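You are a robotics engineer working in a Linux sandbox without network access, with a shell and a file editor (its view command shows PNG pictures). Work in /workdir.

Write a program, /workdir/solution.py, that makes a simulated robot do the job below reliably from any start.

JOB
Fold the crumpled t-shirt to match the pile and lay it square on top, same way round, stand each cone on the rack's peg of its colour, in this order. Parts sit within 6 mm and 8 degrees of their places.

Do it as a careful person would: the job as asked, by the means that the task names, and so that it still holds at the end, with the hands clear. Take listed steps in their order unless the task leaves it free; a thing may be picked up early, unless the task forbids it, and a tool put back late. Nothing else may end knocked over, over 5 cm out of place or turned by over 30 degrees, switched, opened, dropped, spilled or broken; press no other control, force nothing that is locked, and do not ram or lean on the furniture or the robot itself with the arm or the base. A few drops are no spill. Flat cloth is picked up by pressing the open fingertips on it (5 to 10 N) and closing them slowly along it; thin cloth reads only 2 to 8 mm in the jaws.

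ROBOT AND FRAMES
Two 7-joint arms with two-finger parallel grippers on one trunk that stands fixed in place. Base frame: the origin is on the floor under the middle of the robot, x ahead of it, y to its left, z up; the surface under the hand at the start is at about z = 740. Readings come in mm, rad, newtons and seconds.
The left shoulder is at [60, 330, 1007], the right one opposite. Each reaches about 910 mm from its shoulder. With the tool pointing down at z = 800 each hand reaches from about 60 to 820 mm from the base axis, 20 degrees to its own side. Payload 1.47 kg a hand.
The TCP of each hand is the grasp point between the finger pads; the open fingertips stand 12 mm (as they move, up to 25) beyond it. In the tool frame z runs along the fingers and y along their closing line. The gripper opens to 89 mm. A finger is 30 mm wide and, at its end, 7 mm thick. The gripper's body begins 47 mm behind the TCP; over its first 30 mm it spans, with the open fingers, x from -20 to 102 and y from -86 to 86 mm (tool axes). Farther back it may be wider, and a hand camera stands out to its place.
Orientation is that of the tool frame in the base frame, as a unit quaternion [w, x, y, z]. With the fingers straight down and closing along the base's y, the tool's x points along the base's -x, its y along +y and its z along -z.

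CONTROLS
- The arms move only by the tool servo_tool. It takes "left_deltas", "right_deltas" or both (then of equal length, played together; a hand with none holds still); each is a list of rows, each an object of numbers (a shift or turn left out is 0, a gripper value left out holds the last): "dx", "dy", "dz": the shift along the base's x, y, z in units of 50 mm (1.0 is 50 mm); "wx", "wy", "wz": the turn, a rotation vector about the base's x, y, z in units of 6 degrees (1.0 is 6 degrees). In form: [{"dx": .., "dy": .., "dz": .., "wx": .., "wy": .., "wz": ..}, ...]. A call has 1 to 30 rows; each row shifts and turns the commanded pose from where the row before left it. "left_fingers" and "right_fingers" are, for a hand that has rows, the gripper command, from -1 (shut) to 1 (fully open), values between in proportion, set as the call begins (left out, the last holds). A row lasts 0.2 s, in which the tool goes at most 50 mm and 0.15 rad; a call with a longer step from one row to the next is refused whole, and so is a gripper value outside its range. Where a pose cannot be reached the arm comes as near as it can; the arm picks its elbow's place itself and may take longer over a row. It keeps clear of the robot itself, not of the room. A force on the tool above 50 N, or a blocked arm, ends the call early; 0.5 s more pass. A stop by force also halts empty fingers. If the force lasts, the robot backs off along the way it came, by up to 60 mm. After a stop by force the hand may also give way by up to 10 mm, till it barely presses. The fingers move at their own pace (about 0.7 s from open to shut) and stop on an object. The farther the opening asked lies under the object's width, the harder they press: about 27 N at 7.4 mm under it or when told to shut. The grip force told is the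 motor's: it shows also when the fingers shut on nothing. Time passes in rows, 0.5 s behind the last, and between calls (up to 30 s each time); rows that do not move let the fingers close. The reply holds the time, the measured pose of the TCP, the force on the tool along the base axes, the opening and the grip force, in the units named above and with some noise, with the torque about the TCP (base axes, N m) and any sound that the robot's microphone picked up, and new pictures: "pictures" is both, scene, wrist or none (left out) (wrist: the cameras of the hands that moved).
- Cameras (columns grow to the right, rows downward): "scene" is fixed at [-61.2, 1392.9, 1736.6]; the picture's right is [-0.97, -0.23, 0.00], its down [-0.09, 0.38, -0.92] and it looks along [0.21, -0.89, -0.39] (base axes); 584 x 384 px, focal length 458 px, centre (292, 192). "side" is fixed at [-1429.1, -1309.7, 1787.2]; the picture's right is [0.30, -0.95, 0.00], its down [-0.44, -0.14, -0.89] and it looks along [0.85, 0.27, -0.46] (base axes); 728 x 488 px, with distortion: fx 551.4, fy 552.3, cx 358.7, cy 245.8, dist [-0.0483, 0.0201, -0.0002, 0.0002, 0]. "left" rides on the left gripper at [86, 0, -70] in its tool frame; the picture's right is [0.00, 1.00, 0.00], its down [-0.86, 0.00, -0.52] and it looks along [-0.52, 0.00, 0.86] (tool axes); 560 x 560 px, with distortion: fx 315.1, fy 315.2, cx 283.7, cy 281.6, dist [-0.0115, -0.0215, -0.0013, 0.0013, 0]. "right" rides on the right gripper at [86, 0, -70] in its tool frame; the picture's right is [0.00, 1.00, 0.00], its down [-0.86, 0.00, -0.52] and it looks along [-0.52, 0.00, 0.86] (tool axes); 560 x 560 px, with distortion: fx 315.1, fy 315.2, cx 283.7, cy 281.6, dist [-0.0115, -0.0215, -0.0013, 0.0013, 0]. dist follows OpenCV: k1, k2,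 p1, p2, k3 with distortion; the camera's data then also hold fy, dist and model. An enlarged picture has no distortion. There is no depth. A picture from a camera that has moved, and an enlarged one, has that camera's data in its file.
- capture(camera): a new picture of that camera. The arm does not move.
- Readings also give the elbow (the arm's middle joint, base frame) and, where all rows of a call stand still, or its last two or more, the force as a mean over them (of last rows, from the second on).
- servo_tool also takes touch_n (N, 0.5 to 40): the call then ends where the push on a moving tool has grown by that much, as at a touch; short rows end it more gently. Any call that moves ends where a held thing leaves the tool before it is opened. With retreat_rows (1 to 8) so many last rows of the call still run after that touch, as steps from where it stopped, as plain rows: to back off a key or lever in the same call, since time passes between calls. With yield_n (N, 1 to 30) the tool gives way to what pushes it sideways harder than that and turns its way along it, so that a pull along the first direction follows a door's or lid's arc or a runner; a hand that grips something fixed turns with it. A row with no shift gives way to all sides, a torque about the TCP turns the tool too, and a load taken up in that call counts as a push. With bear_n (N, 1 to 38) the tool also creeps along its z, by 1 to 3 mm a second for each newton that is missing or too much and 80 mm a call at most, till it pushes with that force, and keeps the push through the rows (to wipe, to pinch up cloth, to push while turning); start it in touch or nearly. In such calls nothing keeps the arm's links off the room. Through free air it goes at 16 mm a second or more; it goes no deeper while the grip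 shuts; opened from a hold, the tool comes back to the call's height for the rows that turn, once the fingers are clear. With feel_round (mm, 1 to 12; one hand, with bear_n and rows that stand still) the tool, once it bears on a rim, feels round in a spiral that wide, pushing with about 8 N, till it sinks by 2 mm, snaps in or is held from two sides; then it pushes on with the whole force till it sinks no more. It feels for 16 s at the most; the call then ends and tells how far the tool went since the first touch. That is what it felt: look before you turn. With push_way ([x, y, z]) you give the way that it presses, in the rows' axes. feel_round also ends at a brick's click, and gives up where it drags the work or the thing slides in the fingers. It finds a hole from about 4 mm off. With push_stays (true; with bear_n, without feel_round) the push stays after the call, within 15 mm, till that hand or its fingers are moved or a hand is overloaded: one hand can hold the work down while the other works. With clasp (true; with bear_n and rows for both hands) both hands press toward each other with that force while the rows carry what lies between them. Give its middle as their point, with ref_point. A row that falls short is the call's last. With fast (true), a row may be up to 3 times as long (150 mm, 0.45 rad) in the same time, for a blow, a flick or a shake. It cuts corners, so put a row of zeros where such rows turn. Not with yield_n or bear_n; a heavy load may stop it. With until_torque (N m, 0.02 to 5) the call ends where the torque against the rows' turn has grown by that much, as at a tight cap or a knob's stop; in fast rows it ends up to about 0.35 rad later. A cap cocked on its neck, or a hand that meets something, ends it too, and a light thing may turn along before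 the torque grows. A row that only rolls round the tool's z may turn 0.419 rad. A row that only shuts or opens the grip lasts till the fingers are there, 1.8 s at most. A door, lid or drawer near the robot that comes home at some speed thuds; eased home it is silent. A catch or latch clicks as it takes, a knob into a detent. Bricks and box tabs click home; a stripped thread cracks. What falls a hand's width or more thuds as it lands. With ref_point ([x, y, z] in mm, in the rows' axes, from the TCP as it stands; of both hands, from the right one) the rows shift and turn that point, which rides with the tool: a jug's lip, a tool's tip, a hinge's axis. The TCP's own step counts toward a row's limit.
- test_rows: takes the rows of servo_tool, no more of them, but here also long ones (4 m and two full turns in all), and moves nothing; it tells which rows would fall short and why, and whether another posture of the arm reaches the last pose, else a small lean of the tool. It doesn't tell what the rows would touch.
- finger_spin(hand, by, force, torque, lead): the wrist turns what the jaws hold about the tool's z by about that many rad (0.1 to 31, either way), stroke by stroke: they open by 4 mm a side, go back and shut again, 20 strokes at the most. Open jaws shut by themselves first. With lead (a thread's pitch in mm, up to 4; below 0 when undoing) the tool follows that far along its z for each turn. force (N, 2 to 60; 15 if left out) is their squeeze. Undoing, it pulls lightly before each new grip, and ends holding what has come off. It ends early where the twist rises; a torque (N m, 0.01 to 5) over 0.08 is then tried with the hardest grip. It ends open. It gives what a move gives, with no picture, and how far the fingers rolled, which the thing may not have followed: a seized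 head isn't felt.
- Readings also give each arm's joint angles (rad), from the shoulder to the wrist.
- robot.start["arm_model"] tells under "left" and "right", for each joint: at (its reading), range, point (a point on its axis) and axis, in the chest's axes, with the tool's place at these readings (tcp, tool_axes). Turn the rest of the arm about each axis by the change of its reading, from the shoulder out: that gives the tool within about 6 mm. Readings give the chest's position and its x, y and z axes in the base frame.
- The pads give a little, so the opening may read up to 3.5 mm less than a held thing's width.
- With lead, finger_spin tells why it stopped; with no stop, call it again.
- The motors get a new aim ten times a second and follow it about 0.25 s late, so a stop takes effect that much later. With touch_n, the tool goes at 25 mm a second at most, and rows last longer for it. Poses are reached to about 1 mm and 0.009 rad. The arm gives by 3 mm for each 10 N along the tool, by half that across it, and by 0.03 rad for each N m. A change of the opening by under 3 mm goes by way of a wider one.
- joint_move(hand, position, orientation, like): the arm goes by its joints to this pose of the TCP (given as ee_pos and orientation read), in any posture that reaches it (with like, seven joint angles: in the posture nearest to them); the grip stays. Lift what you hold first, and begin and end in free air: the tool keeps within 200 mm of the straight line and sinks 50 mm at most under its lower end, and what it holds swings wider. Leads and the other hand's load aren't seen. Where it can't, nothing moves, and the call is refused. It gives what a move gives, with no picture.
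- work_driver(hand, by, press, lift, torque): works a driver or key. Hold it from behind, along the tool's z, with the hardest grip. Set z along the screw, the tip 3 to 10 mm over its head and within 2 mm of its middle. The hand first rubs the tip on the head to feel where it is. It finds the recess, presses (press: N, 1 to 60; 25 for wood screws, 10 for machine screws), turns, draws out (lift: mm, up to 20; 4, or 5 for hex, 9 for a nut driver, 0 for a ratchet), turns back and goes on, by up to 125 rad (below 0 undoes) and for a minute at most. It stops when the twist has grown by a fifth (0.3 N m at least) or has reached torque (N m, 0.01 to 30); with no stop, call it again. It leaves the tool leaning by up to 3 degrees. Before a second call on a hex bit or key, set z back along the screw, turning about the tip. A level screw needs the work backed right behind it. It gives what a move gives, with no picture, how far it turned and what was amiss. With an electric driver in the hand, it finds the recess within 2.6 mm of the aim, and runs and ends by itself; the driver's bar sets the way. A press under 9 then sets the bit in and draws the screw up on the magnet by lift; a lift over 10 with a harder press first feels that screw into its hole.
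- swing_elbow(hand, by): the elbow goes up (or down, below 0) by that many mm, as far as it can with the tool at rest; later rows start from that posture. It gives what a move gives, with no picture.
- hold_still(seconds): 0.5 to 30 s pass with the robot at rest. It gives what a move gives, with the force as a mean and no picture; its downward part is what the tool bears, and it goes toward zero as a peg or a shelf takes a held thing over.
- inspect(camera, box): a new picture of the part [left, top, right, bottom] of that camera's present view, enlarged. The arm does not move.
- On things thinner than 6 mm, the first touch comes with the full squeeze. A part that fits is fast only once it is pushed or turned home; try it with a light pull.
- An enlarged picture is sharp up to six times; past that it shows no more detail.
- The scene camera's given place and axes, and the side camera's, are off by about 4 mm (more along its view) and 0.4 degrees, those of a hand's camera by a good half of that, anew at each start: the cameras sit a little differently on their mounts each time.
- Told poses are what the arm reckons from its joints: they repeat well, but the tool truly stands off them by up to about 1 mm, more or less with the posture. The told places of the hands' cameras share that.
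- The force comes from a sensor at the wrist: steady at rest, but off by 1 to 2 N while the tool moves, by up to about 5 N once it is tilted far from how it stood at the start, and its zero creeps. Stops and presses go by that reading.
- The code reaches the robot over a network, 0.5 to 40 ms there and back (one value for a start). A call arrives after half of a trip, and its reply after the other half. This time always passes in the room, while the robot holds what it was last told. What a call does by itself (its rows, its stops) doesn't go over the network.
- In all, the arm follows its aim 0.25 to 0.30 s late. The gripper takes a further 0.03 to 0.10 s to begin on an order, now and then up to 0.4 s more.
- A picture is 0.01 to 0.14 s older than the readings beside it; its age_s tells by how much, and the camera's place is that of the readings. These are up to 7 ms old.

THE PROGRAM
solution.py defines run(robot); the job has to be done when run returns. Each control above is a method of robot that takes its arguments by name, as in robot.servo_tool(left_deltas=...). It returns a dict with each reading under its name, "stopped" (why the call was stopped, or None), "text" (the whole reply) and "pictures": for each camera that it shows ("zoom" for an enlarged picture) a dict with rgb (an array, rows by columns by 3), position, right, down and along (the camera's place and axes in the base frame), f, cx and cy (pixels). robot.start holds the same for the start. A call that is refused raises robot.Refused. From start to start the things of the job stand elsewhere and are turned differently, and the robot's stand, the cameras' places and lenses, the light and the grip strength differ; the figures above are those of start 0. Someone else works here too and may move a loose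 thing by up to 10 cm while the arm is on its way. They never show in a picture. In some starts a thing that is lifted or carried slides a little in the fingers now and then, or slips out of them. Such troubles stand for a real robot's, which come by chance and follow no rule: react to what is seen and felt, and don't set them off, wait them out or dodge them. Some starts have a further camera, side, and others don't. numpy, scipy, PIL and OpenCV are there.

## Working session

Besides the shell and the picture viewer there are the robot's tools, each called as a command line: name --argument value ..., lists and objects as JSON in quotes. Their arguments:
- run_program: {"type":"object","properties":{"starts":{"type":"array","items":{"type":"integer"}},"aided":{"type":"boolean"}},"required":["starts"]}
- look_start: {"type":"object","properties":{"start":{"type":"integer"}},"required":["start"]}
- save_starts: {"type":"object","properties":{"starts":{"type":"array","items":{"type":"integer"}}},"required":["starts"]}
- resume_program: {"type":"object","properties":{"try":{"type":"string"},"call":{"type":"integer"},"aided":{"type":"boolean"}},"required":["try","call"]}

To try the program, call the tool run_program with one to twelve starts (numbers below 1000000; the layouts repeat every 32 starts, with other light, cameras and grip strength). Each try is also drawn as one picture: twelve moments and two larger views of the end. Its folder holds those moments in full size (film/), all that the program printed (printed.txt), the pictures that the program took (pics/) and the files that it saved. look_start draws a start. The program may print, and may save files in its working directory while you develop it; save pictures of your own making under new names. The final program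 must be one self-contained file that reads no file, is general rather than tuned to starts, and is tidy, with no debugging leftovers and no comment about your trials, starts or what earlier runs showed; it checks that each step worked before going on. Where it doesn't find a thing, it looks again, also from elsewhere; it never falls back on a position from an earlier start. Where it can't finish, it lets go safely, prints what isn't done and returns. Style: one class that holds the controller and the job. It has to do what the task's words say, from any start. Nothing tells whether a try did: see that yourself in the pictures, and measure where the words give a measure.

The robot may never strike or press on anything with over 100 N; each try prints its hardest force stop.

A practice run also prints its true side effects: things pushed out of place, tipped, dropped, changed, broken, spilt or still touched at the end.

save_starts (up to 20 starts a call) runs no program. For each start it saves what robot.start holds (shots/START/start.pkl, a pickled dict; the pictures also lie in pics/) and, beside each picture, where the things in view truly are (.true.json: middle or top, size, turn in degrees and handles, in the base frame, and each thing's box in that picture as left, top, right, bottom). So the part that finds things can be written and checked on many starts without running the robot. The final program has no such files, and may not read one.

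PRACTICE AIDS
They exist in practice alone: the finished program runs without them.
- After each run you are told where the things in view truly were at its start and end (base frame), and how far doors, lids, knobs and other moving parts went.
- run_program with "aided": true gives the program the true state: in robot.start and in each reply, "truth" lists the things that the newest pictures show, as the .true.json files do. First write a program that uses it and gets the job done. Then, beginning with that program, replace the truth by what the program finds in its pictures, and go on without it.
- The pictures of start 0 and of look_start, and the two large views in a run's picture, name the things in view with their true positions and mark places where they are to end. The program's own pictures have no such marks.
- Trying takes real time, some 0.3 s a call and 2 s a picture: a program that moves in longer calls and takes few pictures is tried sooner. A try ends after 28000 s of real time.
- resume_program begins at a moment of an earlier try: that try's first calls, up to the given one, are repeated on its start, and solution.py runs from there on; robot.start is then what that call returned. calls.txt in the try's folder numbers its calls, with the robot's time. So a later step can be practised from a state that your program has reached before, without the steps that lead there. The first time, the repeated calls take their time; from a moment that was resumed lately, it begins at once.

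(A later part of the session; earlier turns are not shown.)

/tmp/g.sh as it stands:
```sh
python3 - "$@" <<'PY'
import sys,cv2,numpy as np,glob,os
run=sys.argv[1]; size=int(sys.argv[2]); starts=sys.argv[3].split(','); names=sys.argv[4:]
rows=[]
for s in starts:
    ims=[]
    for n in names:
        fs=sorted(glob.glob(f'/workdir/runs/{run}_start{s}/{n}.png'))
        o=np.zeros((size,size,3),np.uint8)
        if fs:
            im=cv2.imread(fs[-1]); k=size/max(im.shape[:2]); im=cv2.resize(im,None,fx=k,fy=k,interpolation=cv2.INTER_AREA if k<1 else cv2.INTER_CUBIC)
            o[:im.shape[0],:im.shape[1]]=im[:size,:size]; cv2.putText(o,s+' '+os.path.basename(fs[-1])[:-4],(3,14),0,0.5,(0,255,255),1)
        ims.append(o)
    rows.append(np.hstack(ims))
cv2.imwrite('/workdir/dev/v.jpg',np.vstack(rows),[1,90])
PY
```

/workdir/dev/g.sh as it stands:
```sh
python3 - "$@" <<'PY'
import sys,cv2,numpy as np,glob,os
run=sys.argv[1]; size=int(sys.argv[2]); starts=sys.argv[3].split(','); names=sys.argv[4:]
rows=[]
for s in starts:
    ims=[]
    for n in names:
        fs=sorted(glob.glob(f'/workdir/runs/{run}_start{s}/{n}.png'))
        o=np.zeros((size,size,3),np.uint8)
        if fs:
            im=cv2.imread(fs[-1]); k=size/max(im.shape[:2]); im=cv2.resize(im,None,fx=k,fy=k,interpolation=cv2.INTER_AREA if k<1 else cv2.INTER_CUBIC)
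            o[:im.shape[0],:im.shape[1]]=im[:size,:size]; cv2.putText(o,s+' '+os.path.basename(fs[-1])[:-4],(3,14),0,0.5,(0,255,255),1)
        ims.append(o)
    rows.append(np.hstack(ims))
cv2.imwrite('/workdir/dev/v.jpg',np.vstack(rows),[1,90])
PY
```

View /workdir/dev/v.jpg

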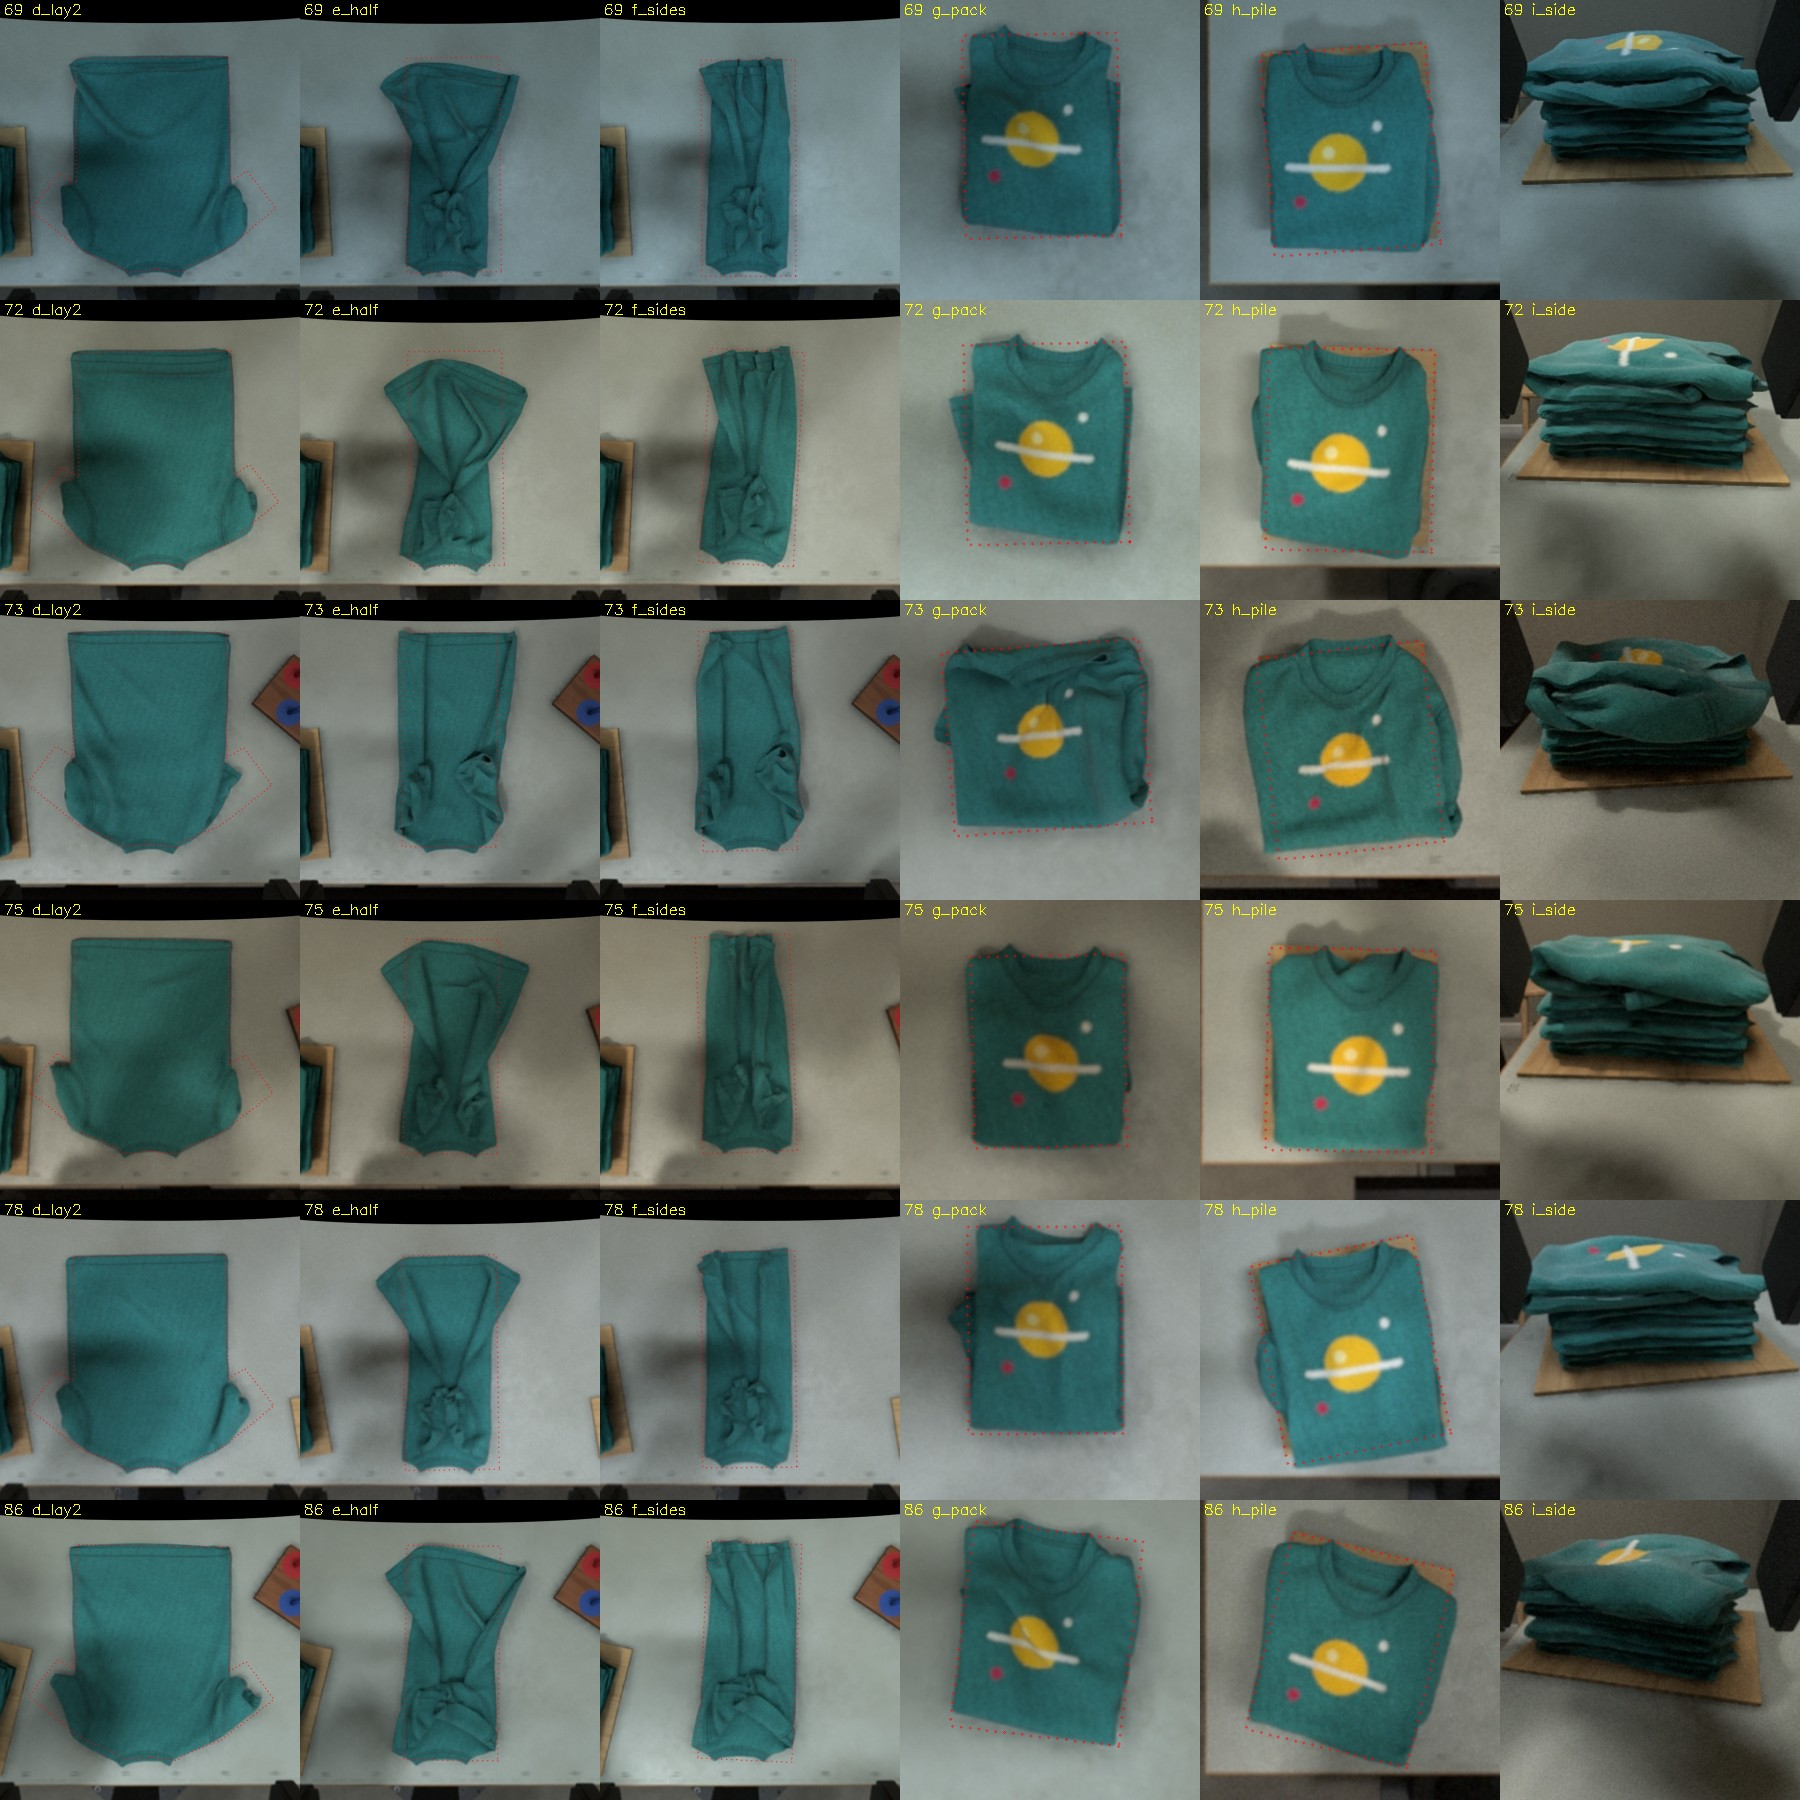

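```bash
cd /workdir && bash dev/g.sh 022 300 92,81,94,76,88,77 d_lay2 e_half f_sides g_pack h_pile i_side
```

```text
(no output)
```

View /workdir/dev/v.jpg

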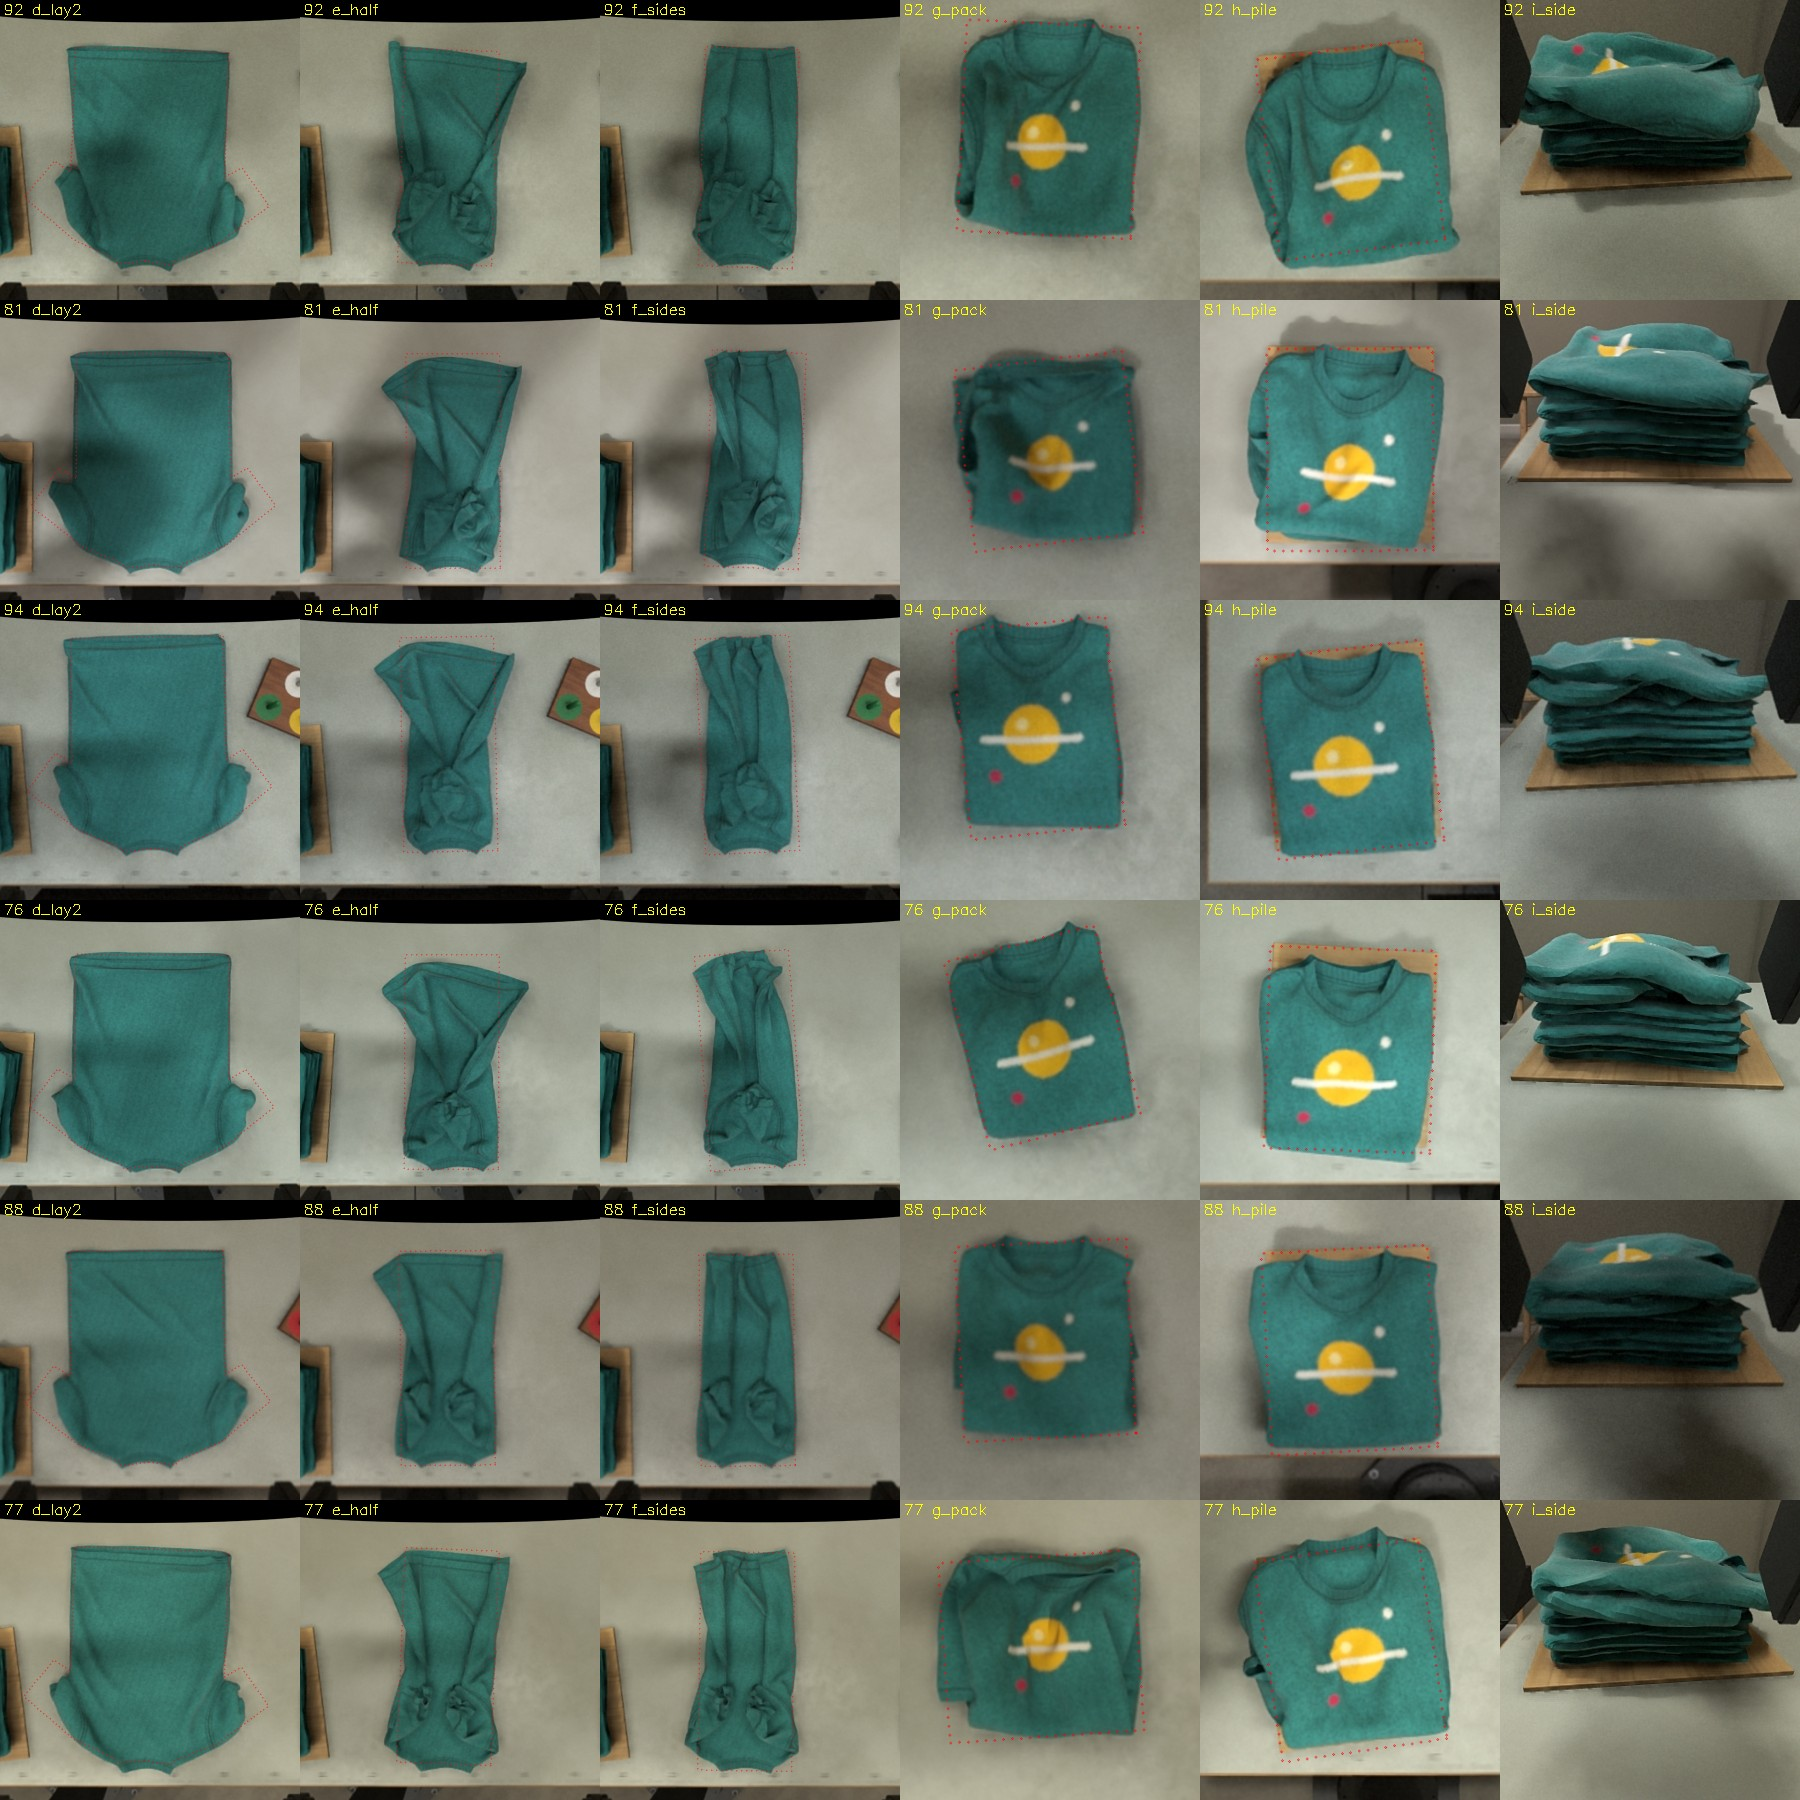

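```bash
cd /workdir; bash dev/g.sh 022 330 72,75,86,76 h_pile k_pat i_side l_side
```

```text
(no output)
```

View /workdir/dev/v.jpg

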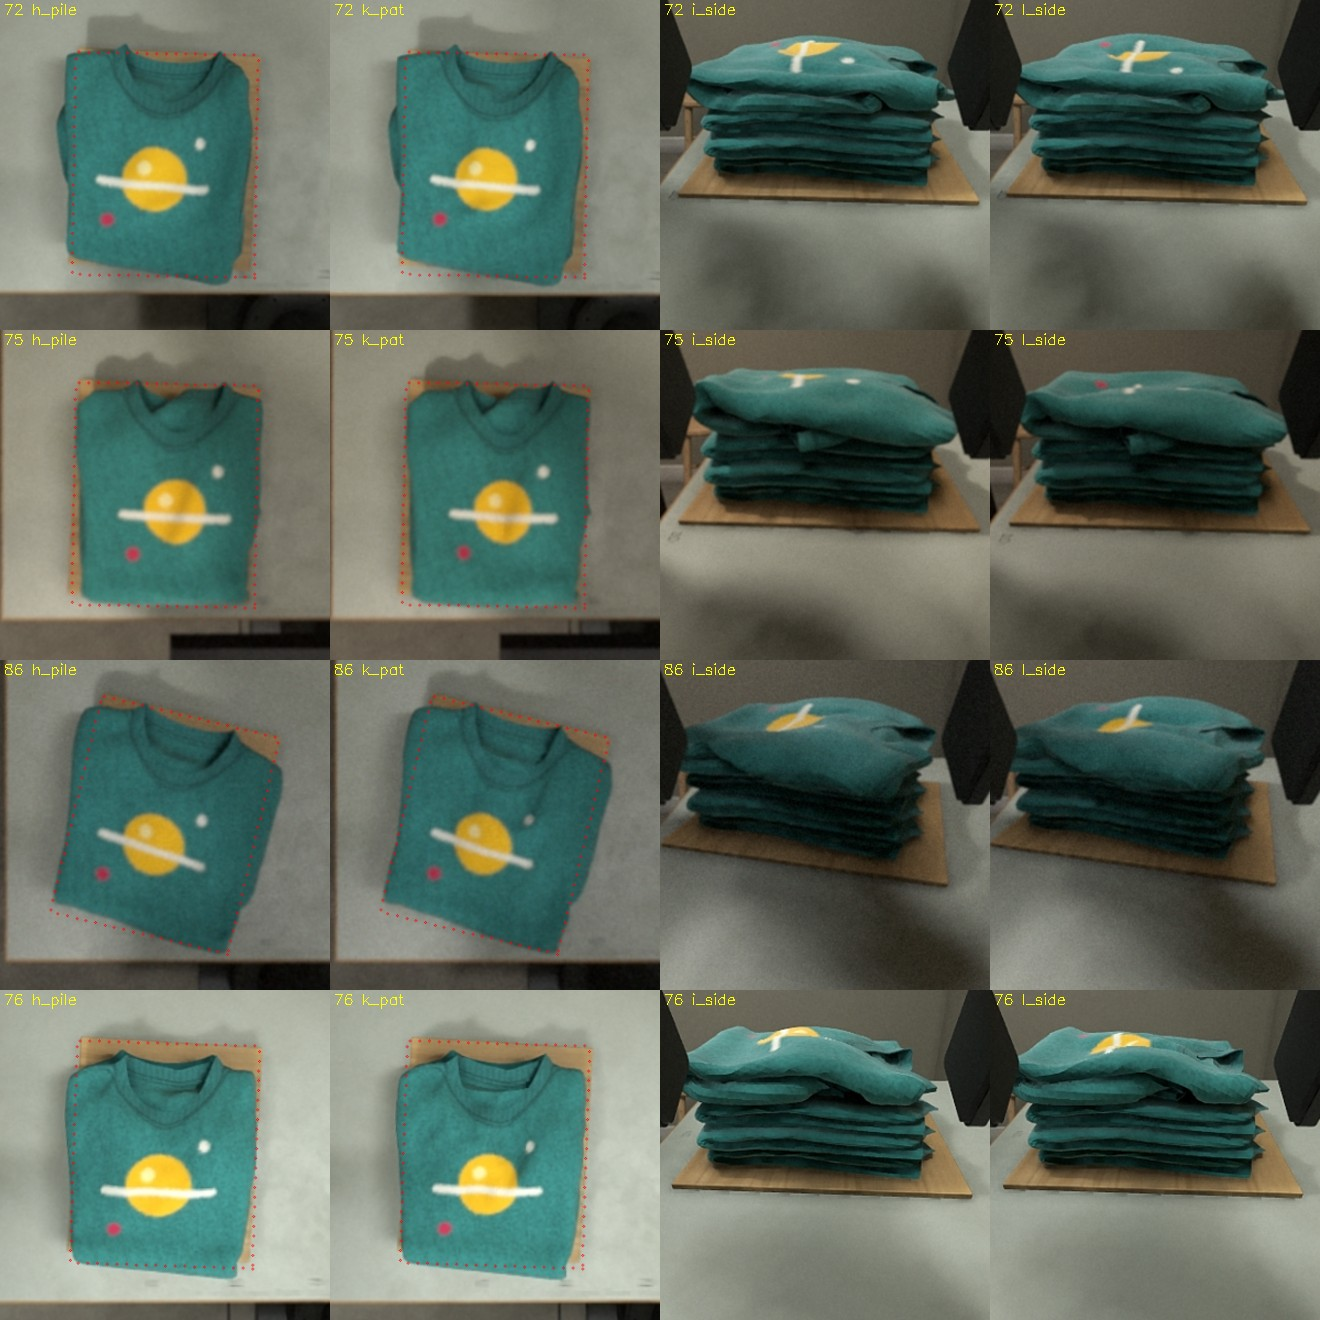

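```bash
cd /workdir
python3 - <<'EOF'
import cv2,numpy as np
rows=[]
for n in ('e_half','f_sides'):
    rows.append(np.hstack([cv2.resize(cv2.imread(f'/workdir/runs/022_start{s}/{n}.png')[60:570,140:470],None,fx=1.15,fy=1.15) for s in (69,72,78,94,76)]))
im=np.vstack(rows).astype(float); im=np.clip(im*1.5,0,255)
cv2.imwrite('/workdir/dev/v.jpg',im.astype(np.uint8))
EOF
ls runs/022_start*/c_lay1b* ; grep -h "^half" runs/022_start{69,72,78,86,94,76}/log.txt
```

```text
runs/022_start76/c_lay1b.png
runs/022_start86/c_lay1b.png
runs/022_start94/c_lay1b.png
runs/022_start94/c_lay1bb.png
half [[-68.0, -70.0, -71.0, -70.0, -91.0, -111.0, -127.0, -99.0], [95.0, 92.0, 89.0, 88.0, 82.0, 101.0, 133.0, 123.0]]
half [[-69.0, -70.0, -66.0, -63.0, -99.0, -130.0, -141.0, -51.0], [109.0, 99.0, 85.0, 76.0, 79.0, 109.0, 139.0, 83.0]]
half [[-74.0, -78.0, -79.0, -80.0, -82.0, -97.0, -126.0, -124.0], [96.0, 92.0, 86.0, 82.0, 81.0, 98.0, 132.0, 128.0]]
half [[-92.0, -90.0, -87.0, -84.0, -93.0, -113.0, -133.0, -100.0], [113.0, 101.0, 96.0, 89.0, 84.0, 91.0, 127.0, 105.0]]
half [[-84.0, -83.0, -81.0, -78.0, -87.0, -105.0, -125.0, -93.0], [89.0, 88.0, 82.0, 81.0, 75.0, 97.0, 135.0, 108.0]]
half [[-91.0, -91.0, -85.0, -80.0, -89.0, -113.0, -147.0, -75.0], [95.0, 91.0, 82.0, 74.0, 70.0, 95.0, 138.0, 96.0]]
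```

View /workdir/dev/v.jpg

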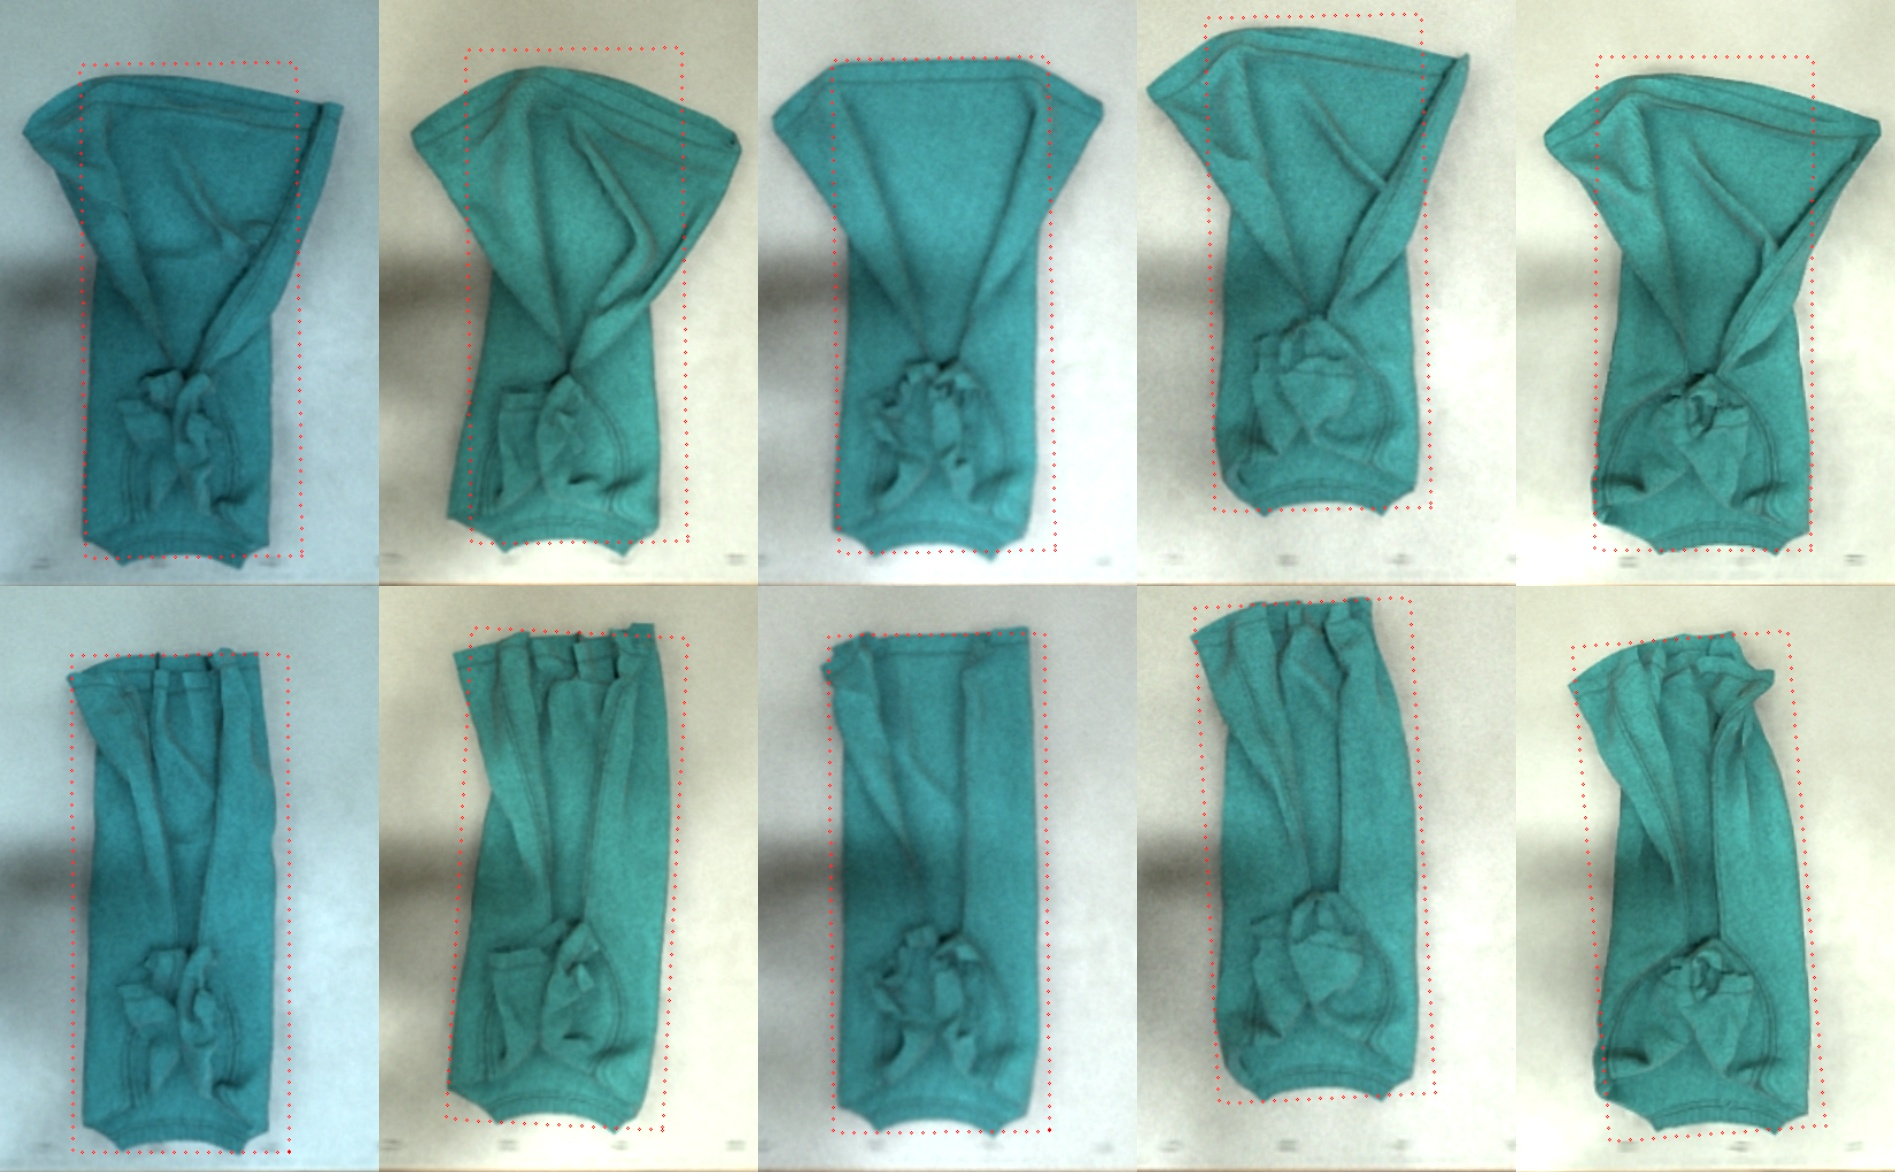

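```bash
cd /workdir && python3 - <<'EOF'
import cv2,numpy as np,glob,os
fs=[]
for s in (69,72,73,75,78,92,81,88,77): fs+=[f'runs/022_start{s}/c_lay1.png']
for s in (76,86,94): fs+=[f'runs/022_start{s}/b_drag.png']+sorted(glob.glob(f'runs/022_start{s}/c_lay1*.png'))
fs+=[f'runs/022_start{s}/b_drag.png' for s in (69,72,73,75,78)]
ims=[]
for f in fs:
    im=cv2.resize(cv2.imread(f),(300,300),interpolation=cv2.INTER_AREA); im=np.clip(im*1.3,0,255).astype(np.uint8)
    cv2.putText(im,f.split('start')[1][:-4],(3,14),0,0.5,(0,255,255),1); ims.append(im)
cv2.imwrite('dev/v.jpg',np.vstack([np.hstack(ims[i:i+6]) for i in range(0,24,6)]))
EOF
```

```text
(no output)
```

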